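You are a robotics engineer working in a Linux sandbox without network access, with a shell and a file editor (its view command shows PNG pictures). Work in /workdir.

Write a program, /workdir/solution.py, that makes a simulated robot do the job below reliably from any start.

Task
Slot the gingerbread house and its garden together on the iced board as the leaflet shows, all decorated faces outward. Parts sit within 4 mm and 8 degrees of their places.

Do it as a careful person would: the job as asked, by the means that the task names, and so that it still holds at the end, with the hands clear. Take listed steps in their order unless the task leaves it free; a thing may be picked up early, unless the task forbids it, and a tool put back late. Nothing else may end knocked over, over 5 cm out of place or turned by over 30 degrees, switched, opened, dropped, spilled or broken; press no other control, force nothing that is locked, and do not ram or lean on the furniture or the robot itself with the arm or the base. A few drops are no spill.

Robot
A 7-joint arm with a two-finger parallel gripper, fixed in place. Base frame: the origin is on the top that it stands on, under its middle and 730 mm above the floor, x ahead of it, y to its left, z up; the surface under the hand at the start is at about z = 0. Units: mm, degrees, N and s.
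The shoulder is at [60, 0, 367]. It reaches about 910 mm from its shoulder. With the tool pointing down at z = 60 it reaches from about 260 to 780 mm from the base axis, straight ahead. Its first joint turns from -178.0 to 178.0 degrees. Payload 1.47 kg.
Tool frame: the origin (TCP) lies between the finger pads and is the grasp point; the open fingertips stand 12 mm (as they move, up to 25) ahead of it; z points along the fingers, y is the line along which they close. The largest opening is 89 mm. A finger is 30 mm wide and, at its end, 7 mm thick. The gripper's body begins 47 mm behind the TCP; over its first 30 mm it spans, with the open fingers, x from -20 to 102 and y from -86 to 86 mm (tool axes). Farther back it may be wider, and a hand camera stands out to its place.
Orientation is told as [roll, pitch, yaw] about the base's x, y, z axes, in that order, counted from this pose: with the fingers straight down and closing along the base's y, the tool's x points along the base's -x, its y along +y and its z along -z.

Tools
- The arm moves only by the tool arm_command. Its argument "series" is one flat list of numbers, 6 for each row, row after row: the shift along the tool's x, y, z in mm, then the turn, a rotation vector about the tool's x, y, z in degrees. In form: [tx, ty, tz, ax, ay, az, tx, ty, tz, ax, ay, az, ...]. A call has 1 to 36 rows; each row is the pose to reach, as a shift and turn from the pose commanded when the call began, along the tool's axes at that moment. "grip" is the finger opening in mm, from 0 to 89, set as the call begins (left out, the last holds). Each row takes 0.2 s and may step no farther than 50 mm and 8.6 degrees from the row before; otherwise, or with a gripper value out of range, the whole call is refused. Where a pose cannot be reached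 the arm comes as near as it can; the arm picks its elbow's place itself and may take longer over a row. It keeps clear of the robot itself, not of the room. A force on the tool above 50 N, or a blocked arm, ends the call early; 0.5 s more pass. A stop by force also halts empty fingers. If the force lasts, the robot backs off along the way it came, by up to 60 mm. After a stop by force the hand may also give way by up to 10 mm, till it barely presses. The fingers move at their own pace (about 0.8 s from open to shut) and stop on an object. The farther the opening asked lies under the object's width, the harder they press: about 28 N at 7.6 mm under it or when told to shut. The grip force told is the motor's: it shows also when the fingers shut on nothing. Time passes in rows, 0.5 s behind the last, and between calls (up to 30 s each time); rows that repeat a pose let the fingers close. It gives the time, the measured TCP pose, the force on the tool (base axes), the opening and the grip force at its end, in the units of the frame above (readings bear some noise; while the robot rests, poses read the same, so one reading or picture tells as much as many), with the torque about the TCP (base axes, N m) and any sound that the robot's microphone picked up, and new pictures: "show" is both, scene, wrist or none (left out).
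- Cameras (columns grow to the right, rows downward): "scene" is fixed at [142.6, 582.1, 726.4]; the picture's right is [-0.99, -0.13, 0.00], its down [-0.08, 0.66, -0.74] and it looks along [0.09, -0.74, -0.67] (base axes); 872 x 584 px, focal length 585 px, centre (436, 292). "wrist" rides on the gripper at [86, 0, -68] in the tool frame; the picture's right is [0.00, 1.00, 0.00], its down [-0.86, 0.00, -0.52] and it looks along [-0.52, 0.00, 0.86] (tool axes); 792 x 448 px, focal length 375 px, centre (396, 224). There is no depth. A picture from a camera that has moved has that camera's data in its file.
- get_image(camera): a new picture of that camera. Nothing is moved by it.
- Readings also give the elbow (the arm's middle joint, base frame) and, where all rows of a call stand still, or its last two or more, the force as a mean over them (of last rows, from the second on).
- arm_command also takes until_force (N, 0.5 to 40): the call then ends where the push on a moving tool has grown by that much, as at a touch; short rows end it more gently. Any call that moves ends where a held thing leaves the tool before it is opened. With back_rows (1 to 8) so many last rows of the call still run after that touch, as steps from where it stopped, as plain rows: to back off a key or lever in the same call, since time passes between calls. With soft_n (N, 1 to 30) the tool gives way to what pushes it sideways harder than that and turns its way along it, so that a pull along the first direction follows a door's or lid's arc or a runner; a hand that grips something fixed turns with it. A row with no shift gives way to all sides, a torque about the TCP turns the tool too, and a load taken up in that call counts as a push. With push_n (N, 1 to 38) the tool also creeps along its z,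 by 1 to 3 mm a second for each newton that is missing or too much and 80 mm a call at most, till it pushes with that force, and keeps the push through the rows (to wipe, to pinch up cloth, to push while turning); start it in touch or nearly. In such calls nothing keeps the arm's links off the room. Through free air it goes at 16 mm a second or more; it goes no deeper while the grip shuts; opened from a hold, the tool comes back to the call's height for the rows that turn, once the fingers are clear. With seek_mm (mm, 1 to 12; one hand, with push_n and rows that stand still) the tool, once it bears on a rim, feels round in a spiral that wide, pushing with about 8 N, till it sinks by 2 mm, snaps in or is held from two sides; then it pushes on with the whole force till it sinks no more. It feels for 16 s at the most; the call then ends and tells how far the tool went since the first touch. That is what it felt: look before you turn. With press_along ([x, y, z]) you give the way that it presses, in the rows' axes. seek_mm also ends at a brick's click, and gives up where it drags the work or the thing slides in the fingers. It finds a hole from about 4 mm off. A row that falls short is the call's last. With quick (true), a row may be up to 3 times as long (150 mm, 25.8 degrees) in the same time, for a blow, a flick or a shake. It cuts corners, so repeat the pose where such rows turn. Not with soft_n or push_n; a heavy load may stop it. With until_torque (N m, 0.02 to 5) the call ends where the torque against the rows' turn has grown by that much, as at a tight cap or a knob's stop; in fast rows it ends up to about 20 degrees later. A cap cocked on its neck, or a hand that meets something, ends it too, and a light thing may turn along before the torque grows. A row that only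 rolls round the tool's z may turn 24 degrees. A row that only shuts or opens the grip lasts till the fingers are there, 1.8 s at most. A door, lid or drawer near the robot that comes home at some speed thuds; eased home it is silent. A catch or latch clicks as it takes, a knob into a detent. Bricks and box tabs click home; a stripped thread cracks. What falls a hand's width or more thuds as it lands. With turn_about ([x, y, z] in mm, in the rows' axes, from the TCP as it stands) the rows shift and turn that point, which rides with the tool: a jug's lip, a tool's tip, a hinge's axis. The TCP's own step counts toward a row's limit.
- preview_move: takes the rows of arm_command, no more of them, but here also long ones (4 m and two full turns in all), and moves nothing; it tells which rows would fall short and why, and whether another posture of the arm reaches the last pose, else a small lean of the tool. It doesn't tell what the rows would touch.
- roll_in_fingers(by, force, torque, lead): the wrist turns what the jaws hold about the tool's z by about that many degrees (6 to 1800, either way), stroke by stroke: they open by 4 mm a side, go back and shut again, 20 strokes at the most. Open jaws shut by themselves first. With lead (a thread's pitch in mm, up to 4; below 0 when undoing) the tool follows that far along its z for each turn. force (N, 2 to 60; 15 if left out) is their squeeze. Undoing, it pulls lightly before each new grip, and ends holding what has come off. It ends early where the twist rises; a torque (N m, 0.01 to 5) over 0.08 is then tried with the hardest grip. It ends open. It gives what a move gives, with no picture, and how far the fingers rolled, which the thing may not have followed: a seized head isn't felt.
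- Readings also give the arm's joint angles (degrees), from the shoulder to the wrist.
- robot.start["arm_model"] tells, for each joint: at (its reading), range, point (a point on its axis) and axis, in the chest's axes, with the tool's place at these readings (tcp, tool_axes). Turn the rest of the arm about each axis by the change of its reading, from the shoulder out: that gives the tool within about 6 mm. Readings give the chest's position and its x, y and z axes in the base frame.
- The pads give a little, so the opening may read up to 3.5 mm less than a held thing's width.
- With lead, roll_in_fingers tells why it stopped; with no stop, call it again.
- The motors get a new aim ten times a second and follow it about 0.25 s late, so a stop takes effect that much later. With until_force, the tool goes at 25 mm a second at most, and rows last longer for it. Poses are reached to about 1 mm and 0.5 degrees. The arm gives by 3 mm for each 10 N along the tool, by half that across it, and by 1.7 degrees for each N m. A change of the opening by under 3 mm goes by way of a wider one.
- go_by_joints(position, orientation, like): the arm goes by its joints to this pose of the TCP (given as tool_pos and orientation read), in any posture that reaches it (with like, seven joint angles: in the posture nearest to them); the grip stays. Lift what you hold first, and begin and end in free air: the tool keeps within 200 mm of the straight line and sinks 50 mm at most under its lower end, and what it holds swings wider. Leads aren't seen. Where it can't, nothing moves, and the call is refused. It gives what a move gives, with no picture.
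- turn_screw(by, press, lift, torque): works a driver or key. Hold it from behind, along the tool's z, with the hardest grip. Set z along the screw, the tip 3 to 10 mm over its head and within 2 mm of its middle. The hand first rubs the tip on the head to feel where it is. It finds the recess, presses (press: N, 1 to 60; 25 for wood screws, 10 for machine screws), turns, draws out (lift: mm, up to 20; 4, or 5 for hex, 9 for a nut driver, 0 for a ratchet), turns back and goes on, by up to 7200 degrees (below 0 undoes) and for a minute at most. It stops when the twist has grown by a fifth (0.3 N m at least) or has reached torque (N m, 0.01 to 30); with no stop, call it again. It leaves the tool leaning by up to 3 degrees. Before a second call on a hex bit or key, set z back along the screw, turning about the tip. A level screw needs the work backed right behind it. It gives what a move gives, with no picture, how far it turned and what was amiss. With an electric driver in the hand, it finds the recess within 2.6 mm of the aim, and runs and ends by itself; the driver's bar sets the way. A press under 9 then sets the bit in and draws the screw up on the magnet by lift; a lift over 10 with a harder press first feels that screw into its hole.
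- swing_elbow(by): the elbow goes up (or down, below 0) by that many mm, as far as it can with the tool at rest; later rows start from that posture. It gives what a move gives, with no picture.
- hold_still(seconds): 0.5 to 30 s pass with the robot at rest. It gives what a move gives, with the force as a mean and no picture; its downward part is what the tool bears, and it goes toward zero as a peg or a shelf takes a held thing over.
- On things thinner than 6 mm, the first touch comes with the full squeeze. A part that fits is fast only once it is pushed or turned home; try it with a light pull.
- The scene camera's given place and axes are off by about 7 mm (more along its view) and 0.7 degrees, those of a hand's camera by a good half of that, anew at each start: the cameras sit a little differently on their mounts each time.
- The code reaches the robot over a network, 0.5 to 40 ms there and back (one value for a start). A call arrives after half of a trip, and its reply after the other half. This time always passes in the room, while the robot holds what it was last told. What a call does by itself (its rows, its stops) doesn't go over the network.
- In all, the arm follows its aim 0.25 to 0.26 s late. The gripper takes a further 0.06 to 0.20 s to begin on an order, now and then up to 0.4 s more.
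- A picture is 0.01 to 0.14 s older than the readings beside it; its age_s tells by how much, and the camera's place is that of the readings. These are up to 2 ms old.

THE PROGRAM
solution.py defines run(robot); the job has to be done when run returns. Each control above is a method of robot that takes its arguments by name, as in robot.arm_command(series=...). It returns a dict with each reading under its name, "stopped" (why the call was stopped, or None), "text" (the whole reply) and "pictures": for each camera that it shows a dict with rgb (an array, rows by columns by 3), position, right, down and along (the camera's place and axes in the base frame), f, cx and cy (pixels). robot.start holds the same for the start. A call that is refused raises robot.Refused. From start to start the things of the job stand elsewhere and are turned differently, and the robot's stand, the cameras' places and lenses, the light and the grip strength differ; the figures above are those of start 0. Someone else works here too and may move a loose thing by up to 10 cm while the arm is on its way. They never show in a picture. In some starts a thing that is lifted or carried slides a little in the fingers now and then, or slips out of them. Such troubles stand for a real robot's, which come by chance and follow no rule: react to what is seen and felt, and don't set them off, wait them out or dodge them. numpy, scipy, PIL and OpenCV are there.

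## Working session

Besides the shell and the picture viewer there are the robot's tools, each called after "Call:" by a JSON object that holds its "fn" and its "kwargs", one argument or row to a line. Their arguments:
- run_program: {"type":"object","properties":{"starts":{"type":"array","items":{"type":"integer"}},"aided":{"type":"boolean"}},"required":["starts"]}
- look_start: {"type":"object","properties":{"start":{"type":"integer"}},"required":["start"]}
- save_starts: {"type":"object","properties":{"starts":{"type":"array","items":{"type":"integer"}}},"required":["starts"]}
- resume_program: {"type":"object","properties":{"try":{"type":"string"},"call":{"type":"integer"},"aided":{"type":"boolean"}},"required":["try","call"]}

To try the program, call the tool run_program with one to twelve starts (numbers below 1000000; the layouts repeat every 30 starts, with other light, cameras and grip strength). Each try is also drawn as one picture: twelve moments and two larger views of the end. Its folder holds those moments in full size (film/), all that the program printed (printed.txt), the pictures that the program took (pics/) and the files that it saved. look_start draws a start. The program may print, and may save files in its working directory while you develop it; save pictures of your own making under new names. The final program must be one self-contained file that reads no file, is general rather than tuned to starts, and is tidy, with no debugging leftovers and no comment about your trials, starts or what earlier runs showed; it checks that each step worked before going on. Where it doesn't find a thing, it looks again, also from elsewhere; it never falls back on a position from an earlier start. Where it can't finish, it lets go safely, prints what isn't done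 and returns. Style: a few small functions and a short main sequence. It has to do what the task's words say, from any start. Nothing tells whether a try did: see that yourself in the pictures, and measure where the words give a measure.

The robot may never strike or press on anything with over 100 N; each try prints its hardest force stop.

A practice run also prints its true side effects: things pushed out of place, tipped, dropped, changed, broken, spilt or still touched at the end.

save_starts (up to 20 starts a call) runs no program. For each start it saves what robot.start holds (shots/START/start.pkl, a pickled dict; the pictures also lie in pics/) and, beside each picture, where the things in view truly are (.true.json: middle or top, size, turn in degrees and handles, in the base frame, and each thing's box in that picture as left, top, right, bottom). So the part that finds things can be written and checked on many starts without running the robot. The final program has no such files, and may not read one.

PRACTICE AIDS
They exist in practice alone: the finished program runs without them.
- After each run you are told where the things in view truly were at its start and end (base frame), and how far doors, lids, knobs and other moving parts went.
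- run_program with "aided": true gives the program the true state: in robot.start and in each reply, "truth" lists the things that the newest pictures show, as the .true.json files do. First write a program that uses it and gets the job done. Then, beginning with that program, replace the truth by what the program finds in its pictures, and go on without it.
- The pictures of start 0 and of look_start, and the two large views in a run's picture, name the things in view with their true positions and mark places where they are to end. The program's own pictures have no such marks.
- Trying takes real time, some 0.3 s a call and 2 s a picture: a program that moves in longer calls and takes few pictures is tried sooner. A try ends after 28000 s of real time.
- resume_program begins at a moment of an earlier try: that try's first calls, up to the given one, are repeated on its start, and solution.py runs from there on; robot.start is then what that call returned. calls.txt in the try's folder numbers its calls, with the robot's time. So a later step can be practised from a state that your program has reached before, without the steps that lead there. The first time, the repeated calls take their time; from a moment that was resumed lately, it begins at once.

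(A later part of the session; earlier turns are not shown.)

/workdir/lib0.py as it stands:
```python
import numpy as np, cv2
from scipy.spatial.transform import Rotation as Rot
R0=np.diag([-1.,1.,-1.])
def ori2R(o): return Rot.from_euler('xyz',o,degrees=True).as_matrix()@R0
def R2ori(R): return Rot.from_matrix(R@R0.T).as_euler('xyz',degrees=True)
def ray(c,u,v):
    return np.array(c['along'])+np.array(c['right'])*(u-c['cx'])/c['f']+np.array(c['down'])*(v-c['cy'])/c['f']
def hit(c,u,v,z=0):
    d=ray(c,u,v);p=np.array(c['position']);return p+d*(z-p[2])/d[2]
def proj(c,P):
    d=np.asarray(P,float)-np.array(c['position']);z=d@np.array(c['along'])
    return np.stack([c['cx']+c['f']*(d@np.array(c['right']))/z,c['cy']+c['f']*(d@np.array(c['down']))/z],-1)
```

Call:
{"fn": "run_program", "kwargs": {
  "starts": [0,7,9],
  "aided": true
}}

```text
start 0: the program ran to its end; ended at 8 s after 7 calls; force stops 0; side effects: none; picture: runs/007_start0/film.png
truly, at the start (base frame, mm): iced board middle [292.0, -118.0, 10.0], turned -94.0 degrees; ridge biscuit middle [357.0, -483.0, 36.0], turned -110.0 degrees; door gable middle [327.0, 212.0, 63.0], turned -86.0 degrees; window gable middle [366.0, 214.0, 63.0], turned -86.0 degrees; chimney biscuit middle [192.0, -513.0, 36.0], turned -110.0 degrees; gingerbread man middle [296.0, -371.0, 44.0], turned -110.0 degrees; snowman biscuit middle [267.0, -450.0, 45.0], turned -110.0 degrees; wall biscuit middle [171.0, 201.0, 43.0], turned -86.0 degrees; roof biscuit middle [249.0, 206.0, 56.0], turned -86.0 degrees; forked tree biscuit middle [237.0, -530.0, 47.0], turned -110.0 degrees; pointed tree biscuit middle [341.0, -387.0, 51.0], turned -110.0 degrees; fence biscuit middle [251.0, -354.0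, 30.0], turned -110.0 degrees; wall biscuit middle [210.0, 204.0, 43.0], turned -86.0 degrees; roof biscuit middle [288.0, 209.0, 56.0], turned -86.0 degrees; forked tree biscuit middle [282.0, -547.0, 47.0], turned -110.0 degrees; pointed tree biscuit middle [312.0, -467.0, 51.0], turned -110.0 degrees
truly, at the end (base frame, mm): iced board middle [292.0, -118.0, 10.0], turned -94.0 degrees; door gable middle [327.0, 212.0, 63.0], turned -86.0 degrees; window gable middle [366.0, 214.0, 63.0], turned -86.0 degrees; chimney biscuit middle [192.0, -513.0, 36.0], turned -110.0 degrees; gingerbread man middle [296.0, -371.0, 44.0], turned -110.0 degrees; snowman biscuit middle [267.0, -450.0, 45.0], turned -110.0 degrees; wall biscuit middle [171.0, 201.0, 43.0], turned -86.0 degrees; roof biscuit middle [249.0, 206.0, 56.0], turned -86.0 degrees; forked tree biscuit middle [237.0, -530.0, 47.0], turned -110.0 degrees; fence biscuit middle [251.0, -354.0, 30.0], turned -110.0 degrees; wall biscuit middle [210.0, 204.0, 43.0], turned -86.0 degrees; roof biscuit middle [288.0, 209.0, 56.0], turned -86.0 degrees; forked tree biscuit middle [282.0, -547.0, 47.0], turned -110.0 degrees; pointed tree biscuit middle [312.0, -467.0, 51.0], turned -110.0 degrees; fence biscuit middle [222.0, -434.0, 30.0], turned -110.0 degrees; white pillar middle [228.0, 357.0, 60.0], turned -90.0 degrees
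go [ 113.2 -455.1  380. ] [0. 0. 0.] -> [113.1, -454.7, 380.2] [0.0, 0.0, 0.0] [-83.9, -3.9, 0.5, 112.5, 0.0, 71.4, 96.6] None [0.9, 0.0, 0.8] 89.1
jgo [ 287.2 -227.2  417.4] [  0.  31. 135.] -> [287.5, -226.9, 416.8] [0.0, 31.2, 135.1] [-45.4, -58.3, 0.3, 157.3, 0.5, 49.9, -0.5] None 3.4
go [381.3   0.  417.4] [  0.  31. 180.] -> [382.2, 0.9, 417.8] [0.3, 31.1, -179.9] [-13.3, -59.0, 10.3, 156.6, 14.7, 51.4, -11.6] None [-0.5, -0.3, -0.2] 89.1
go [287.2 227.2 417.4] [   0.   31. -135.] -> [287.8, 227.2, 418.7] [0.3, 31.0, -134.7] [17.9, -61.7, 19.4, 155.4, 28.6, 56.1, -23.3] None [0.3, -0.4, 0.1] 89.1

start 7: the program ran to its end; ended at 9 s after 7 calls; force stops 0; side effects: none; picture: runs/007_start7/film.png
truly, at the start (base frame, mm): iced board middle [262.0, 235.0, 10.0], turned -98.0 degrees; ridge biscuit middle [324.0, -82.0, 36.0], turned -67.0 degrees; door gable middle [282.0, 534.0, 63.0], turned -103.0 degrees; window gable middle [320.0, 525.0, 63.0], turned -103.0 degrees; chimney biscuit middle [224.0, -217.0, 36.0], turned -67.0 degrees; gingerbread man middle [203.0, -41.0, 44.0], turned -67.0 degrees; snowman biscuit middle [236.0, -120.0, 45.0], turned -67.0 degrees; wall biscuit middle [130.0, 570.0, 43.0], turned -103.0 degrees; roof biscuit middle [206.0, 552.0, 56.0], turned -103.0 degrees; forked tree biscuit middle [269.0, -198.0, 47.0], turned -67.0 degrees; pointed tree biscuit middle [247.0, -23.0, 51.0], turned -67.0 degrees; wall biscuit middle [168.0, 561.0, 43.0], turned -103.0 degrees; roof biscuit middle [244.0, 543.0, 56.0], turned -103.0 degrees; forked tree biscuit middle [313.0, -179.0, 47.0], turned -67.0 degrees; pointed tree biscuit middle [280.0, -101.0, 51.0], turned -67.0 degrees; fence biscuit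 middle [192.0, -138.0, 30.0], turned -67.0 degrees
truly, at the end (base frame, mm): iced board middle [262.0, 235.0, 10.0], turned -98.0 degrees; ridge biscuit middle [324.0, -82.0, 36.0], turned -67.0 degrees; door gable middle [282.0, 534.0, 63.0], turned -103.0 degrees; window gable middle [320.0, 525.0, 63.0], turned -103.0 degrees; chimney biscuit middle [224.0, -217.0, 36.0], turned -67.0 degrees; gingerbread man middle [203.0, -41.0, 44.0], turned -67.0 degrees; snowman biscuit middle [236.0, -120.0, 45.0], turned -67.0 degrees; wall biscuit middle [130.0, 570.0, 43.0], turned -103.0 degrees; roof biscuit middle [206.0, 552.0, 56.0], turned -103.0 degrees; forked tree biscuit middle [269.0, -198.0, 47.0], turned -67.0 degrees; pointed tree biscuit middle [247.0, -23.0, 51.0], turned -67.0 degrees; fence biscuit middle [159.0, -60.0, 30.0], turned -67.0 degrees; wall biscuit middle [168.0, 561.0, 43.0], turned -103.0 degrees; roof biscuit middle [244.0, 543.0, 56.0], turned -103.0 degrees; forked tree biscuit middle [313.0, -179.0, 47.0], turned -67.0 degrees; pointed tree biscuit middle [280.0, -101.0, 51.0], turned -67.0 degrees
go [425.1 323.3 380. ] [0. 0. 0.] -> [424.2, 321.6, 380.9] [0.0, 0.0, 0.0] [34.6, 1.5, 6.9, 106.4, -0.2, 72.2, -138.4] None [-0.3, -0.3, -0.5] 88.7
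jgo [287.2 227.2 417.4] [   0.   31. -135.] -> [287.6, 227.2, 417.5] [0.0, 31.0, -135.1] [44.0, -58.1, 0.7, 157.0, 1.0, 50.1, -0.8] None 4.6
go [381.3   0.  417.4] [  0.  31. 180.] -> [382.6, -2.0, 418.0] [-0.4, 31.0, 179.8] [12.0, -58.6, -9.7, 156.5, -13.3, 51.2, 10.2] None [-0.2, 0.4, -0.5] 88.7
go [ 287.2 -227.2  417.4] [  0.  31. 135.] -> [287.4, -226.3, 417.2] [-0.1, 31.2, 135.1] [-19.4, -61.8, -18.5, 156.1, -27.4, 55.3, 22.0] None [-0.3, 0.9, 0.1] 88.7

start 9: the program ran to its end; ended at 10 s after 7 calls; force stops 0; side effects: none; picture: runs/007_start9/film.png
truly, at the start (base frame, mm): iced board middle [445.0, -168.0, 10.0], turned 137.0 degrees; ridge biscuit middle [244.0, 142.0, 36.0], turned 116.0 degrees; door gable middle [652.0, -374.0, 63.0], turned 127.0 degrees; window gable middle [621.0, -397.0, 63.0], turned 127.0 degrees; chimney biscuit middle [337.0, 281.0, 36.0], turned 116.0 degrees; gingerbread man middle [368.0, 107.0, 44.0], turned 116.0 degrees; snowman biscuit middle [331.0, 184.0, 45.0], turned 116.0 degrees; wall biscuit middle [777.0, -280.0, 43.0], turned 127.0 degrees; roof biscuit middle [715.0, -327.0, 56.0], turned 127.0 degrees; forked tree biscuit middle [294.0, 260.0, 47.0], turned 116.0 degrees; pointed tree biscuit middle [324.0, 86.0, 51.0], turned 116.0 degrees; fence biscuit middle [411.0, 128.0, 30.0], turned 116.0 degrees; wall biscuit middle [746.0, -303.0, 43.0], turned 127.0 degrees; roof biscuit middle [683.0, -350.0, 56.0], turned 127.0 degrees; forked tree biscuit middle [250.0, 239.0, 47.0], turned 116.0 degrees; pointed tree biscuit middle [287.0, 163.0, 51.0], turned 116.0 degrees
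truly, at the end (base frame, mm): iced board middle [445.0, -168.0, 10.0], turned 137.0 degrees; ridge biscuit middle [244.0, 142.0, 36.0], turned 116.0 degrees; door gable middle [652.0, -374.0, 63.0], turned 127.0 degrees; window gable middle [621.0, -397.0, 63.0], turned 127.0 degrees; chimney biscuit middle [337.0, 281.0, 36.0], turned 116.0 degrees; gingerbread man middle [368.0, 107.0, 44.0], turned 116.0 degrees; snowman biscuit middle [331.0, 184.0, 45.0], turned 116.0 degrees; wall biscuit middle [777.0, -280.0, 43.0], turned 127.0 degrees; roof biscuit middle [715.0, -327.0, 56.0], turned 127.0 degrees; forked tree biscuit middle [294.0, 260.0, 47.0], turned 116.0 degrees; pointed tree biscuit middle [324.0, 86.0, 51.0], turned 116.0 degrees; fence biscuit middle [411.0, 128.0, 30.0], turned 116.0 degrees; wall biscuit middle [746.0, -303.0, 43.0], turned 127.0 degrees; roof biscuit middle [683.0, -350.0, 56.0], turned 127.0 degrees; forked tree biscuit middle [250.0, 239.0, 47.0], turned 116.0 degrees; pointed tree biscuit middle [287.0, 163.0, 51.0], turned 116.0 degrees
go [ 513.8 -146.1  380. ] [0. 0. 0.] -> [514.7, -146.6, 382.2] [0.0, -0.1, 0.0] [5.2, -0.2, -23.0, 108.0, -0.1, 72.1, 162.2] None [-0.8, -0.6, -0.6] 88.8
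jgo [ 287.2 -227.2  417.4] [  0.  31. 135.] -> [286.9, -227.5, 417.1] [-0.1, 31.1, 135.0] [-45.3, -58.3, 0.1, 157.2, 0.3, 50.0, -0.4] None 5.3
go [381.3   0.  417.4] [  0.  31. 180.] -> [380.1, 0.2, 416.5] [0.4, 30.9, -179.9] [-13.3, -59.4, 10.3, 156.9, 14.5, 51.7, -11.5] None [0.0, 0.1, 0.2] 88.8
go [287.2 227.2 417.4] [   0.   31. -135.] -> [287.4, 227.4, 417.8] [0.1, 31.0, -134.7] [18.0, -61.8, 19.3, 155.5, 28.7, 56.0, -23.3] None [0.3, -0.8, 0.1] 88.8
```

```bash
cd /workdir; python3 -c "
import pickle,cv2,numpy as np,glob
rows=[]
for d in sorted(glob.glob('runs/*'))[-3:]:
    L=pickle.load(open(d+'/log.pkl','rb'))
    rows.append(np.hstack([cv2.resize(np.clip(l['pictures']['wrist']['rgb'][:,:,::-1]*1.3,0,255).astype(np.uint8),None,fx=.75,fy=.75,interpolation=cv2.INTER_AREA) for l in L]))
cv2.imwrite('v/a.png',np.vstack(rows))
"
```

```text
(no output)
```

View /workdir/v/a.png

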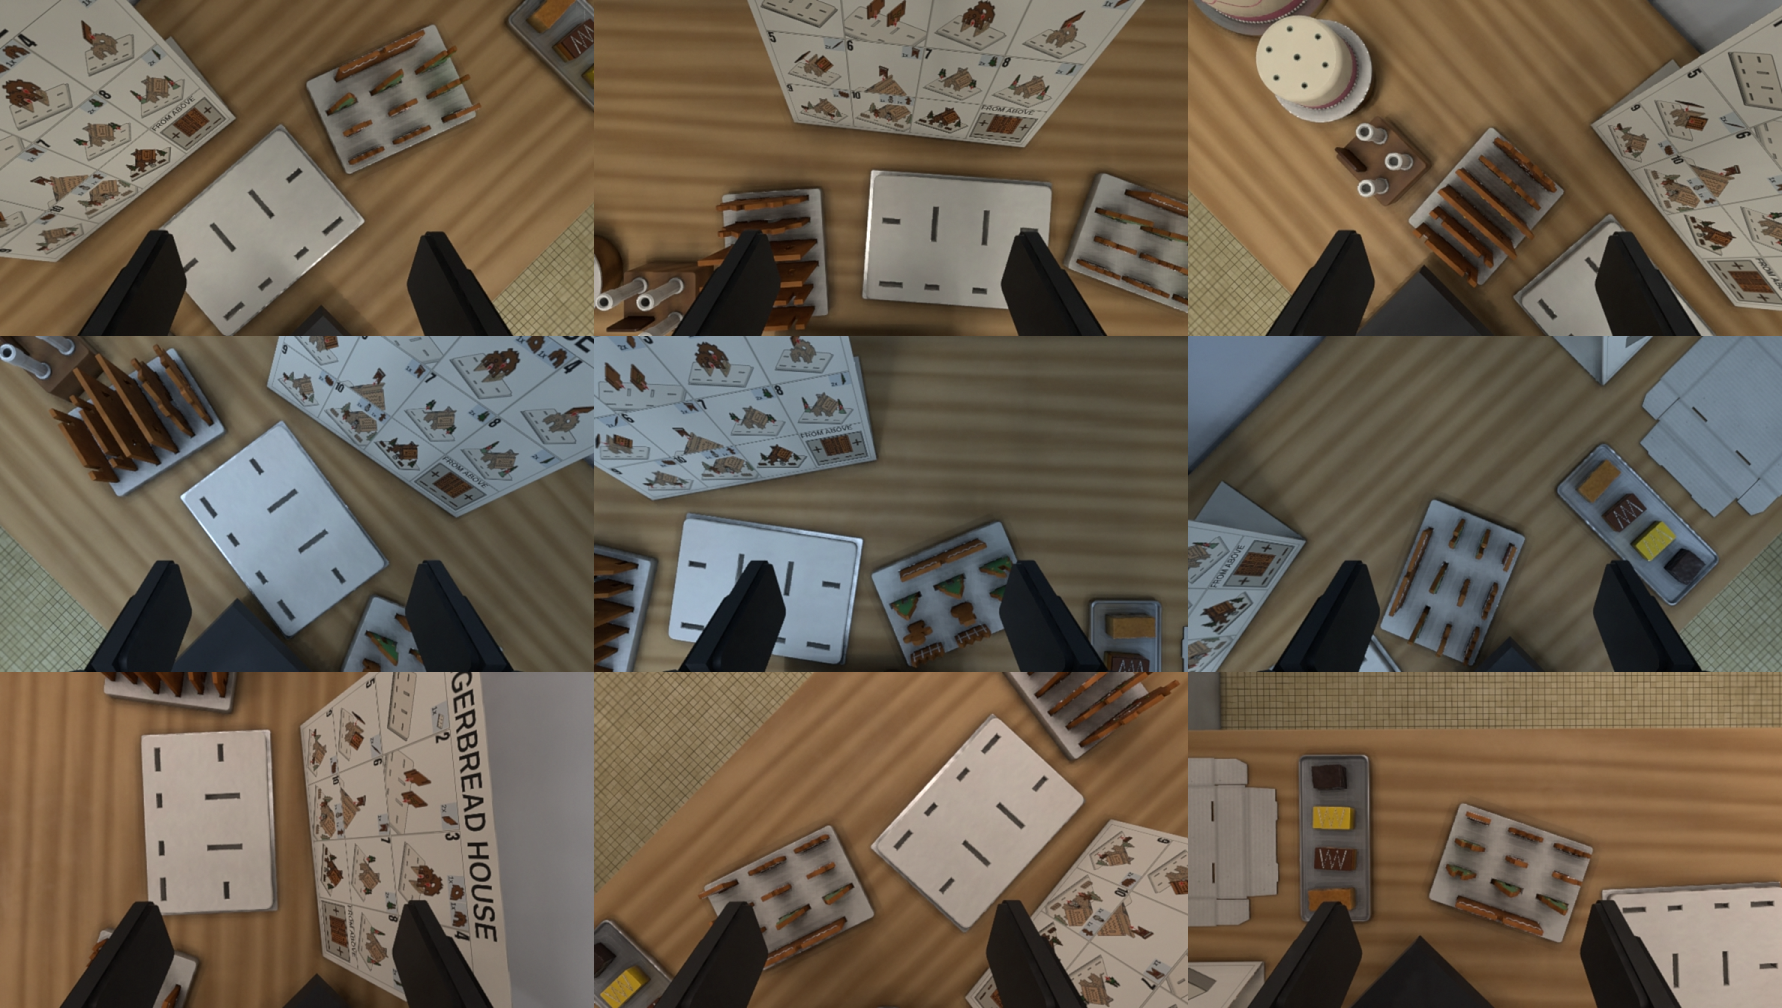

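```bash
cd /workdir; cat > t2.py <<'EOF'
import json,numpy as np
from scipy.optimize import least_squares
BIG=('wall','roof','door','window')
def load(s):
    T={}
    for c in('scene','wrist'):
        for t in json.load(open(f'shots/{s}/pics/000_{c}.true.json'))['things']: T[(t['name'],tuple(t['centre']))]=t
    return list(T.values())
for grp,ref in ((True,'door gable'),(False,'ridge biscuit')):
    acc={}
    for s in range(30):
        T=[t for t in load(s) if t['name'] not in('iced board',) and (t['name'].split()[0] in BIG)==grp and t['size'][1]==8]
        r=[t for t in T if t['name']==ref][0]
        a=np.radians(r['yaw']);M=np.array([[np.cos(a),np.sin(a)],[-np.sin(a),np.cos(a)]])
        for t in T:
            l=M@(np.array(t['centre'][:2])-r['centre'][:2]); key=(t['name'],int(round(l[0]/84)),int(round(l[1]/(39 if grp else 48))))
            acc.setdefault(key,[]).append(np.r_[l,(t['yaw']-r['yaw']+180)%360-180])
    for k,v in sorted(acc.items()): print(k,len(v),np.round(np.mean(v,0),2),np.round(np.std(v,0),2))
EOF
python3 t2.py
```

```text
('door gable', 0, 0) 30 [0. 0. 0.] [0. 0. 0.]
('roof biscuit', 0, -2) 30 [-5.000e-02 -7.801e+01  0.000e+00] [0.49 0.29 0.  ]
('roof biscuit', 0, -1) 30 [  0.07 -38.99   0.  ] [0.41 0.3  0.  ]
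('wall biscuit', 0, -4) 27 [-9.0000e-02 -1.5609e+02  0.0000e+00] [0.69 0.37 0.  ]
('wall biscuit', 0, -3) 29 [ 2.0000e-02 -1.1712e+02  0.0000e+00] [0.52 0.34 0.  ]
('window gable', 0, 1) 29 [-0.05 38.99  0.  ] [0.38 0.34 0.  ]
('chimney biscuit', 1, -3) 29 [  84.91 -144.1     0.  ] [0.89 0.75 0.  ]
('fence biscuit', -1, -3) 28 [ -85.12 -143.91    0.  ] [0.85 0.55 0.  ]
('fence biscuit', 0, -3) 5 [   0.39 -143.82    0.  ] [0.85 0.33 0.  ]
('forked tree biscuit', 1, -2) 30 [ 84.95 -95.96   0.  ] [0.65 0.68 0.  ]
('forked tree biscuit', 1, -1) 30 [ 85.02 -47.99   0.  ] [0.47 0.69 0.  ]
('gingerbread man', -1, -2) 30 [-84.91 -95.87   0.  ] [0.6  0.51 0.  ]
('pointed tree biscuit', -1, -1) 30 [-85.03 -47.83   0.  ] [0.48 0.53 0.  ]
('pointed tree biscuit', 0, -1) 30 [  0.07 -47.91   0.  ] [0.45 0.4  0.  ]
('ridge biscuit', 0, 0) 30 [0. 0. 0.] [0. 0. 0.]
('snowman biscuit', 0, -2) 30 [ 2.000e-02 -9.595e+01  0.000e+00] [0.66 0.34 0.  ]
```

```bash
cd /workdir; cat > head0.py <<'EOF'
import numpy as np, cv2, pickle
from scipy.spatial.transform import Rotation as Rot
R0=np.diag([-1.,1.,-1.])
def ori2R(o): return Rot.from_euler('xyz',o,degrees=True).as_matrix()@R0
def R2ori(R): return Rot.from_matrix(R@R0.T).as_euler('xyz',degrees=True)
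def Rz(a): return Rot.from_euler('z',a,degrees=True).as_matrix()
def pitched(yaw,p=0,r=0): return Rz(yaw)@ori2R([r,p,0])
CAM=np.array([86.,0,-68])
class Arm:
    def __init__(s,robot):
        s.r=robot; s.sync(robot.start); s.log=[]; s.quiet=True
    def sync(s,r):
        s.last=r; s.p=np.array(r['tool_pos']); s.R=ori2R(r['orientation'])
    def rows(s,p,R,step=35):
        t=s.R.T@(p-s.p); rv=Rot.from_matrix(s.R.T@R).as_rotvec(degrees=True)
        n=int(min(36,max(1,np.ceil(np.linalg.norm(t)/step),np.ceil(np.linalg.norm(rv)/7))))
        return [float(x) for i in range(n) for x in np.r_[t,rv]*(i+1)/n]
    def go(s,p,R=None,step=35,**kw):
        R=s.R if R is None else R
        p=np.array(p,float)
        r=s.r.arm_command(series=s.rows(p,R,step),**kw)
        s.sync(r)
        bad=np.linalg.norm(p-r['tool_pos'])>5 or Rot.from_matrix(R.T@ori2R(r['orientation'])).magnitude()>.04 or r['stopped']
        if bad or not s.quiet: print('go',np.round(p,1),np.round(R2ori(R),1),'->',r['tool_pos'],r['orientation'],r['joint angles'],r['stopped'],r['contact_force'],r['grip_width'],[l for l in r['text'].split('\n') if 'reach' in l])
        return r
    def fine(s,p,R,tol=.35):
        for i in range(4):
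            if np.linalg.norm(s.p-p)<tol and Rot.from_matrix(R.T@s.R).magnitude()<.003: break
            s.go(p,R)
    def jgo(s,p,R,like):
        r=s.r.go_by_joints(position=[float(x) for x in p],orientation=[float(x) for x in R2ori(R)],like=like)
        if not s.quiet: print('jgo',np.round(p,1),np.round(R2ori(R),1),'->',r['tool_pos'],r['orientation'],r['joint angles'],r['stopped'],r['clock'])
        s.sync(r)
    def preview(s,p,R=None):
        R=s.R if R is None else R
        return s.r.preview_move(series=s.rows(np.array(p,float),R))
    def snap(s,cam='wrist',tag=None):
        r=dict(s.r.get_image(camera=cam)); r['tool_pos']=s.last['tool_pos']; r['orientation']=s.last['orientation']; r['grip']=s.last['grip_width']; r['tag']=tag; s.log.append(r); return r
    def camto(s,target,dist,R):
        along=R@np.array([-.5165,0,.8563])
        s.go(np.array(target)-dist*along-R@CAM,R)
EOF
cat head0.py > solution.py; cat >> solution.py <<'EOF'
BIG={'window gable':[(0,39)],'door gable':[(0,0)],'roof biscuit':[(0,-39),(0,-78)],'wall biscuit':[(0,-117),(0,-156)]}
SMALL={'ridge biscuit':[(0,0)],'pointed tree biscuit':[(-85,-48),(0,-48)],'forked tree biscuit':[(85,-48),(85,-96)],'gingerbread man':[(-85,-96)],'snowman biscuit':[(0,-96)],'fence biscuit':[(0,-144),(-85,-144)],'chimney biscuit':[(85,-144)]}
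def fit(T,lay,ref):
    r=[t for t in T if t['name']==ref][0]; o=np.array(r['centre'][:2]); yaw=r['yaw']
    A=[];B=[]
    for t in T:
        if t['name'] in lay:
            l=Rz(-yaw)[:2,:2]@(np.array(t['centre'][:2])-o)
            A.append(min(lay[t['name']],key=lambda q:np.hypot(*(l-q))));B.append(t['centre'][:2])
    A=np.array(A,float);B=np.array(B);a=A-A.mean(0);b=B-B.mean(0)
    yaw=np.degrees(np.arctan2((a[:,0]*b[:,1]-a[:,1]*b[:,0]).sum(),(a*b).sum()))
    return np.r_[B.mean(0)-Rz(yaw)[:2,:2]@A.mean(0),0],yaw
def run(robot):
    a=Arm(robot); T=robot.start['truth']
    big=fit(T,BIG,'door gable'); small=fit(T,SMALL,'ridge biscuit'); print(big,small)
    a.jgo([450,100,300],pitched(180),[15,0,0,120,0,60,15])
    a.go([450,100,150],grip=20)
    for d in ([.3,0,0],[-.3,0,0],[0,.3,0],[0,0,-.3],[0,0,.3]):
        o=[];p0=a.p
        for i in range(7):
            a.sync(robot.arm_command(series=[float(v) for v in a.R.T@d]+[0,0,0])); o.append(np.round(a.p-p0,1).tolist())
        print(d,o)
    B=np.array([405,73,19.])
    for yaw,p,d in [(100,10,260),(180,0,260),(180,25,260),(260,10,260)]:
        a.camto(B,d,pitched(yaw,p)); a.snap(tag='board')
    sc=robot.start['pictures']['scene']
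    along=np.array(sc['along']);right=np.array(sc['right']);down=np.array(sc['down'])
    for name,rack,lay,k,dx,top,depth in [('wall biscuit',big,BIG,1,18,78,18),('roof biscuit',big,BIG,1,18,106,20),('door gable',big,BIG,0,20,120,42),('window gable',big,BIG,0,20,120,42),
        ('ridge biscuit',small,SMALL,0,24,66,18),('pointed tree biscuit',small,SMALL,1,15,96,42),('forked tree biscuit',small,SMALL,0,16,86,36),('gingerbread man',small,SMALL,0,15,82,30),('snowman biscuit',small,SMALL,0,15,84,34),('fence biscuit',small,SMALL,0,16,53,18),('chimney biscuit',small,SMALL,0,16,66,18)]:
        o,yaw=rack; x,y=lay[name][k]
        p=o+Rz(yaw)@[x+dx,y,top-depth+25]
        az=np.degrees(np.arctan2(p[1],p[0]-60))
        ty=min((yaw,yaw+180),key=lambda v:abs((v-az)%360-180)); R=pitched(ty)
        a.go([450,0,280],pitched(180)); a.go(p*[1,1,0]+[0,0,250],R,grip=20); a.go(p+[0,0,60],R); a.fine(p+[0,0,60],R); a.snap(tag=name+' above')
        a.go(p,R,step=10); a.fine(p,R)
        r=a.go(a.p,a.R,grip=0); r=robot.hold_still(seconds=.5); a.sync(r); pg,Rg=a.p,a.R
        print(name,'grip',r['grip_width'],r['grip_force'],r['contact_force'],np.round(pg-p,1))
        a.go(pg+[0,0,30],Rg,step=6); a.go(p*[1,1,0]+[0,0,300],R); a.snap(tag=name+' held'); w=a.last['contact_force']
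        a.go([480,100,330],pitched(180))
        P=np.array(sc['position'])+along*370-down*20
        R2=np.stack([np.cross(along,down),along,down],1)
        R2=min((R2,R2@Rz(180)),key=lambda M:abs((R2ori(M)[2]-40)%360-180))
        a.go(P,R2); a.snap('scene',name)
        a.go([480,100,330],pitched(180)); a.go(p*[1,1,0]+[0,0,250],R); a.go(pg+[0,0,22],Rg); a.fine(pg+[0,0,22],Rg)
        r=a.go(pg+[0,0,-1],Rg,step=3,until_force=5); print('  back',w,np.round(a.p-pg,1),r['contact_force'],r['stopped'])
        a.go(a.p,a.R,grip=20); a.go(p*[1,1,0]+[0,0,250],R)
    pickle.dump(a.log,open('log.pkl','wb'))
EOF
```

```text
(no output)
```

Call:
{"fn": "run_program", "kwargs": {
  "starts": [17],
  "aided": true
}}

```text
start 17: the program ran to its end; ended at 524 s after 386 calls; force stops 0; side effects: ginger wall1 broken; ginger roof1 broken; ginger front broken; ginger back broken; ginger fence2 broken; ginger chimney broken; picture: runs/008_start17/film.png
truly, at the start (base frame, mm): iced board middle [405.0, 73.0, 10.0], turned -139.0 degrees; ridge biscuit middle [287.0, -291.0, 36.0], turned -119.0 degrees; door gable middle [689.0, 231.0, 63.0], turned -135.0 degrees; window gable middle [717.0, 203.0, 63.0], turned -135.0 degrees; chimney biscuit middle [120.0, -295.0, 36.0], turned -119.0 degrees; gingerbread man middle [245.0, -170.0, 44.0], turned -119.0 degrees; snowman biscuit middle [203.0, -244.0, 45.0], turned -119.0 degrees; wall biscuit middle [579.0, 342.0, 43.0], turned -135.0 degrees; roof biscuit middle [634.0, 286.0, 56.0], turned -135.0 degrees; forked tree biscuit middle [162.0, -318.0, 47.0], turned -119.0 degrees; pointed tree biscuit middle [287.0, -194.0, 51.0], turned -119.0 degrees; fence biscuit middle [203.0, -146.0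, 30.0], turned -119.0 degrees; wall biscuit middle [607.0, 314.0, 43.0], turned -135.0 degrees; roof biscuit middle [662.0, 259.0, 56.0], turned -135.0 degrees; forked tree biscuit middle [203.0, -342.0, 47.0], turned -119.0 degrees; pointed tree biscuit middle [245.0, -268.0, 51.0], turned -119.0 degrees
truly, at the end (base frame, mm): iced board middle [405.0, 73.0, 10.0], turned -139.0 degrees; ridge biscuit middle [286.0, -291.0, 36.0], turned -119.0 degrees; door gable middle [8974.0, 2412.0, -60674.0], turned -142.0 degrees; window gable middle [701.0, 186.0, 80.0], turned -137.0 degrees; chimney biscuit middle [119.0, -295.0, 36.0], turned -119.0 degrees; gingerbread man middle [245.0, -170.0, 44.0], turned -120.0 degrees; snowman biscuit middle [203.0, -244.0, 45.0], turned -119.0 degrees; wall biscuit middle [6152.0, 5232.0, -60705.0], turned -135.0 degrees; roof biscuit middle [7566.0, 3818.0, -60680.0], turned -135.0 degrees; forked tree biscuit middle [161.0, -318.0, 47.0], turned -119.0 degrees; pointed tree biscuit middle [286.0, -194.0, 51.0], turned -119.0 degrees; fence biscuit middle [203.0, -146.0, 30.0], turned -119.0 degrees; wall biscuit middle [607.0, 311.0, 43.0], turned -137.0 degrees; roof biscuit middle [655.0, 260.0, 56.0], turned -137.0 degrees; forked tree biscuit middle [203.0, -342.0, 47.0], turned -119.0 degrees; pointed tree biscuit middle [244.0, -267.0, 51.0], turned -120.0 degrees
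6, -0.2, 0.1] stopped in row 8: the force on the tool changed by as much as was asked; the commanded pose now lies on the row's line, as far along as the tool got
gingerbread man grip 8.1 22.5 [-0.2, 0.2, 0.4] [-0.6 -0.7  0.1]
go [ 237.  -183.9   76.1] [-0.  -0.1 60.2] -> [236.8, -184.9, 77.9] [0.0, 0.2, 60.2] [41.4, 19.6, -69.4, 165.2, 67.7, 19.6, 26.4] stopped in row 8: the force on the tool changed by as much as was asked; the commanded pose now lies on the row's line, as far along as the tool got [0.0, 0.1, 1.2] 8.1 []
  back [0.2, -0.3, -1.3] [-0.2 -1.   0.8] [0.0, 0.1, 1.2] stopped in row 8: the force on the tool changed by as much as was asked; the commanded pose now lies on the row's line, as far along as the tool got
snowman biscuit grip 7.9 22.6 [0.0, -0.2, 0.1] [-0.8  0.3 -0.3]
go [ 195.9 -257.2  300. ] [ 0.   0.  60.6] -> [198.6, -259.3, 296.2] [0.2, 0.3, 60.8] [-16.9, -44.1, -39.4, 150.9, -28.7, 68.7, 83.1] None [0.2, 0.1, -0.3] 7.9 []
go [ 195.1 -256.9   96.7] [ 0.1  0.  61. ] -> [200.7, -253.2, 96.1] [-0.2, -0.4, 60.8] [8.4, 4.1, -65.1, 164.9, 17.3, 14.0, 45.8] None [0.4, 0.5, 0.1] 7.9 []
go [ 195.1 -256.9   73.7] [ 0.1  0.  61. ] -> [196.2, -257.4, 75.0] [-0.1, 0.1, 60.7] [-10.5, 12.2, -40.9, 161.9, 42.5, 11.6, 26.6] stopped in row 8: the force on the tool changed by as much as was asked; the commanded pose now lies on the row's line, as far along as the tool got [0.0, 0.2, 0.3] 7.9 []
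  back [0.2, 0.1, -0.3] [ 1.1 -0.5  0.3] [0.0, 0.2, 0.3] stopped in row 8: the force on the tool changed by as much as was asked; the commanded pose now lies on the row's line, as far along as the tool got
fence biscuit grip 8.1 23.1 [-0.5, 0.2, 0.3] [ 0.6  0.5 -0.1]
go [653.7 429.  417.5] [-34.4   0.  144. ] -> [649.3, 431.3, 419.7] [-34.2, 0.1, 144.2] [53.9, 30.9, -28.6, 75.7, 35.8, 48.1, 51.1] None [0.0, -0.4, 0.9] 8.1 []
go [ 154.2 -234.1   58.9] [ 0.4  0.  60.4] -> [153.5, -234.7, 59.9] [0.3, -0.1, 60.2] [41.6, -20.0, -128.8, 163.2, -75.4, 16.1, 105.7] stopped in row 8: the force on the tool changed by as much as was asked; the commanded pose now lies on the row's line, as far along as the tool got [-0.8, -0.2, 0.5] 8.1 []
  back [0.5, 0.9, 0.8] [-0.7 -0.6  0. ] [-0.8, -0.2, 0.5] stopped in row 8: the force on the tool changed by as much as was asked; the commanded pose now lies on the row's line, as far along as the tool got
chimney biscuit grip 8.4 22.6 [0.4, -0.3, 0.7] [-1.7 -0.4  0.3]
  back [-0.2, -0.2, -1.0] [-0.2 -0.3  0.6] [2.2, -0.7, -0.1] None
```

```bash
cd /workdir; sed 's/the force on the tool changed.*got//' runs/008_start17/printed.txt | cut -c1-260 | head -60
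```

```text
(array([689.21583348, 230.98488142,   0.        ]), np.float64(-135.207270649626)) (array([ 286.93806765, -291.23902261,    0.        ]), np.float64(-119.37264715540782))
[0.3, 0, 0] [[-0.4, -0.2, 0.1], [-1.3, 0.5, 1.1], [-1.3, 0.4, 1.0], [-0.5, -0.4, 1.2], [0.4, -1.0, 1.1], [0.4, -1.1, 1.0], [0.4, -1.1, 1.1]]
[-0.3, 0, 0] [[-0.8, 0.9, 1.1], [-0.9, 0.9, 0.8], [-0.8, 0.9, 0.8], [-0.8, 0.6, -0.2], [-2.0, 1.6, -0.5], [-1.9, 1.6, -0.6], [-2.3, 1.3, -0.3]]
[0, 0.3, 0] [[-0.1, 0.0, -0.2], [0.5, 0.8, 0.8], [0.4, 0.6, 0.7], [0.4, 0.7, 0.7], [0.0, 1.8, 0.8], [0.4, 1.6, 0.5], [-0.4, 2.0, 0.6]]
[0, 0, -0.3] [[1.0, -0.6, -1.1], [1.0, -0.5, -0.9], [1.0, -0.5, -1.0], [1.0, -0.5, -1.0], [0.9, -0.4, -2.1], [0.9, -0.4, -2.0], [1.0, -0.5, -3.0]]
[0, 0, 0.3] [[0.0, 0.0, 0.1], [-0.3, 0.4, 1.0], [-0.3, 0.3, 0.9], [-0.1, -0.1, 2.0], [-0.1, 0.0, 1.9], [-0.1, -0.1, 1.9], [-0.1, -0.1, 2.8]]
wall biscuit grip 0.1 19.2 [0.4, -0.1, -0.4] [ 0.1 -1.   0.2]
go [480. 100. 330.] [  0.   0. 180.] -> [485.5, 99.6, 327.3] [-0.3, 0.4, -179.8] [53.6, -8.3, -38.8, 124.0, -5.7, 62.1, 17.5] None [0.4, -0.9, 0.2] 0.1 []
  back [0.0, 0.1, 0.5] [-0.2 -0.2 -3.1] [0.1, -1.1, -0.3] None
go [621.3 273.4 111.1] [-2.000e-01 -1.000e-01 -1.353e+02] -> [621.2, 273.4, 111.1] [0.3, 0.0, -135.3] [45.9, 48.8, -25.6, 87.0, 24.8, 49.8, -32.9] stopped in row 1: the held thing left the tool; the commanded pose is now the measured one [-1.0, 0.1, 0.0] 0.0 [
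roof biscuit grip 0.0 19.2 [0.4, 0.3, 0.0] [-0.3 -0.3  0.1]
  back [-0.3, -0.2, 0.3] [-0.3  1.1 -1.9] [-1.0, -0.4, -0.1] None
door gable grip 0.0 18.5 [0.9, 0.0, 0.5] [-0.1  0.1  0.1]
  back [1.3, 0.3, -0.2] [ 0.1 -1.8 -0.9] [-0.1, -0.1, 0.3] None
go [702.5 189.2 250. ] [   0.     0.  -135.2] -> [698.4, 186.3, 248.6] [-0.3, -0.1, -135.0] [37.3, 49.6, -36.8, 64.8, 28.5, 74.3, -42.0] None [-0.6, 0.0, 0.4] 19.9 []
window gable grip 7.9 22.6 [2.0, -1.0, 1.2] [ 1.2 -0.9  0.8]
go [480. 100. 330.] [  0.   0. 180.] -> [484.6, 102.1, 327.1] [0.1, 0.0, -179.9] [73.8, -11.4, -57.0, 123.4, -10.9, 63.4, 22.1] None [-0.3, -0.2, -0.8] 7.9 []
go [702.5 189.2 250. ] [   0.     0.  -135.2] -> [701.3, 187.2, 254.8] [0.2, -0.1, -135.2] [37.9, 50.4, -38.6, 63.2, 29.6, 75.5, -42.0] None [0.8, 0.4, -1.0] 7.9 []
go [703.7 188.3 102.8] [ 5.00e-01 -1.00e-01 -1.36e+02] -> [704.0, 189.5, 122.7] [0.6, -0.5, -136.4] [37.7, 60.2, -35.0, 68.1, 33.6, 61.7, -42.7] stopped in row 3:  [0.1, 0.0, 0.1] 7.9 []
  back [-0.7, 0.2, -0.4] [ 0.3  1.2 18.9] [0.1, 0.0, 0.1] stopped in row 3: 
ridge biscuit grip 8.1 22.8 [0.7, -0.2, -0.5] [-0.7  1.4 -0.1]
go [ 274.5 -310.8   71.9] [ 0.3 -0.1 60.7] -> [273.7, -312.7, 81.1] [0.3, -0.1, 60.7] [-6.0, 23.8, -42.9, 144.5, 43.0, 23.8, 32.4] stopped in row 7:  [0.7, -0.6, -0.8] 8.1 []
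  back [-0.4, 0.8, -0.3] [-0.8 -1.9  8.2] [0.7, -0.6, -0.8] stopped in row 7: 
pointed tree biscuit grip 8.1 22.8 [-0.3, -0.1, -0.7] [-0.6 -0.1  0.2]
go [ 237.2 -280.9   78.2] [ 0.1  0.2 60.3] -> [236.9, -280.5, 79.1] [0.1, 0.2, 60.4] [-4.3, 17.8, -44.4, 153.9, 43.2, 17.9, 30.5] stopped in row 8:  [-0.3, -0.3, 0.2] 8.1 []
  back [0.0, 0.4, 0.4] [-0.3  0.4 -0.1] [-0.3, -0.3, 0.2] stopped in row 8: 
forked tree biscuit grip 8.1 22.6 [-0.4, -0.2, -0.2] [-0.5 -0.1  0.2]
go [ 195.1 -355.8   74.2] [ 0.   0.  60.5] -> [195.2, -356.3, 75.5] [0.2, -0.2, 60.7] [-19.1, 26.0, -43.0, 143.4, 46.7, 24.4, 16.0] stopped in row 8:  [-0.6, -0.2, 0.1] 8.1 []
  back [-0.6, 0.4, -0.6] [ 0.1 -0.5  0.3] [-0.6, -0.2, 0.1] stopped in row 8: 
gingerbread man grip 8.1 22.5 [-0.2, 0.2, 0.4] [-0.6 -0.7  0.1]
go [ 237.  -183.9   76.1] [-0.  -0.1 60.2] -> [236.8, -184.9, 77.9] [0.0, 0.2, 60.2] [41.4, 19.6, -69.4, 165.2, 67.7, 19.6, 26.4] stopped in row 8:  [0.0, 0.1, 1.2] 8.1 []
  back [0.2, -0.3, -1.3] [-0.2 -1.   0.8] [0.0, 0.1, 1.2] stopped in row 8: 
snowman biscuit grip 7.9 22.6 [0.0, -0.2, 0.1] [-0.8  0.3 -0.3]
go [ 195.9 -257.2  300. ] [ 0.   0.  60.6] -> [198.6, -259.3, 296.2] [0.2, 0.3, 60.8] [-16.9, -44.1, -39.4, 150.9, -28.7, 68.7, 83.1] None [0.2, 0.1, -0.3] 7.9 []
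go [ 195.1 -256.9   96.7] [ 0.1  0.  61. ] -> [200.7, -253.2, 96.1] [-0.2, -0.4, 60.8] [8.4, 4.1, -65.1, 164.9, 17.3, 14.0, 45.8] None [0.4, 0.5, 0.1] 7.9 []
go [ 195.1 -256.9   73.7] [ 0.1  0.  61. ] -> [196.2, -257.4, 75.0] [-0.1, 0.1, 60.7] [-10.5, 12.2, -40.9, 161.9, 42.5, 11.6, 26.6] stopped in row 8:  [0.0, 0.2, 0.3] 7.9 []
  back [0.2, 0.1, -0.3] [ 1.1 -0.5  0.3] [0.0, 0.2, 0.3] stopped in row 8: 
fence biscuit grip 8.1 23.1 [-0.5, 0.2, 0.3] [ 0.6  0.5 -0.1]
go [653.7 429.  417.5] [-34.4   0.  144. ] -> [649.3, 431.3, 419.7] [-34.2, 0.1, 144.2] [53.9, 30.9, -28.6, 75.7, 35.8, 48.1, 51.1] None [0.0, -0.4, 0.9] 8.1 []
go [ 154.2 -234.1   58.9] [ 0.4  0.  60.4] -> [153.5, -234.7, 59.9] [0.3, -0.1, 60.2] [41.6, -20.0, -128.8, 163.2, -75.4, 16.1, 105.7] stopped in row 8:  [-0.8, -0.2, 0.5] 8.1 []
  back [0.5, 0.9, 0.8] [-0.7 -0.6  0. ] [-0.8, -0.2, 0.5] stopped in row 8: 
chimney biscuit grip 8.4 22.6 [0.4, -0.3, 0.7] [-1.7 -0.4  0.3]
  back [-0.2, -0.2, -1.0] [-0.2 -0.3  0.6] [2.2, -0.7, -0.1] None
```

View /workdir/runs/008_start17/film.png

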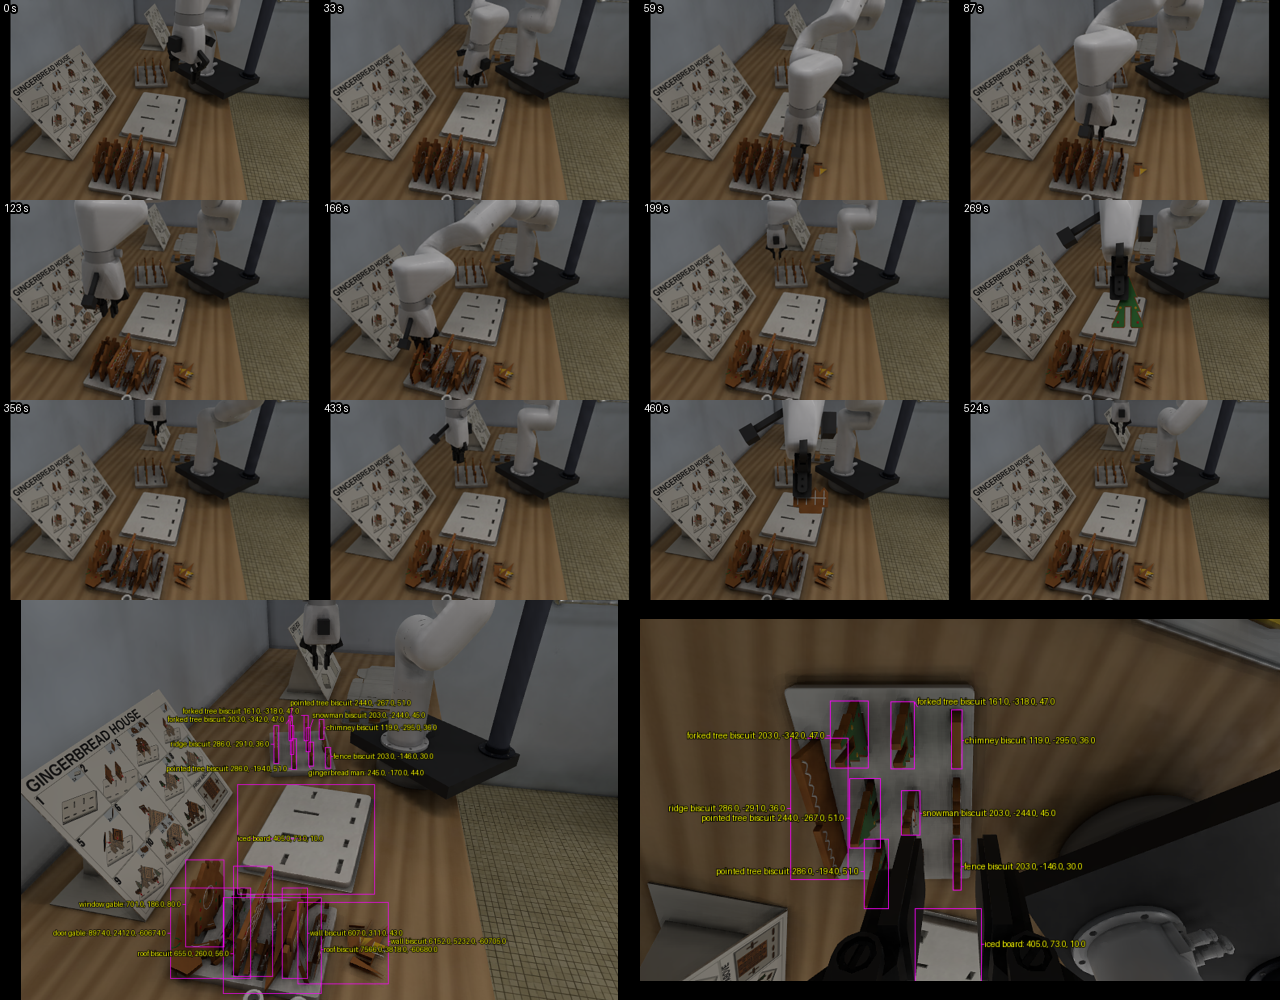

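```bash
cd /workdir; cat > t3.py <<'EOF'
import pickle,cv2,numpy as np,sys
from lib0 import *
L=pickle.load(open(sys.argv[1]+'/log.pkl','rb'))
out=[]
for l in L:
    if 'scene' not in l['pictures'] or l['grip']<5: continue
    c=l['pictures']['scene'];R=ori2R(l['orientation']);p=np.array(l['tool_pos'])
    n=R[:,1]*np.sign(R[:,1]@(np.array(c['position'])-p))
    w=105 if l['tag'].split()[0] in('window','door','roof','wall','ridge') else 55
    s=4; a,b=np.meshgrid(np.arange(-w*s,w*s)/s,np.arange(-10*s,130*s)/s)
    P=p+a[...,None]*R[:,0]+b[...,None]*R[:,2]+4*n
    uv=proj(c,P).astype(np.float32)
    im=cv2.remap(c['rgb'][:,:,::-1].copy(),uv[...,0],uv[...,1],cv2.INTER_CUBIC)
    im=(255*(im/255.)**.6).astype(np.uint8)
    for k in range(-w+5,w,10):
        cv2.putText(im,str(k),((k+w)*s-10,10),0,.35,(0,255,255))
        for j in range(0,130,10): cv2.circle(im,((k+w)*s,(j+10)*s),1,(255,0,0),-1);cv2.putText(im,str(j),(0,(j+10)*s+4),0,.35,(0,255,255))
    out.append(im)
rows=[];cur=[]
for im in out:
    if sum(i.shape[1] for i in cur)+im.shape[1]>1780: rows.append(cur);cur=[]
    cur.append(im)
rows.append(cur)
cv2.imwrite('v/a.png',np.vstack([np.pad(np.hstack(r),((0,0),(0,1780-sum(i.shape[1] for i in r)),(0,0))) for r in rows]))
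EOF
python3 t3.py runs/008_start17
```

```text
(no output)
```

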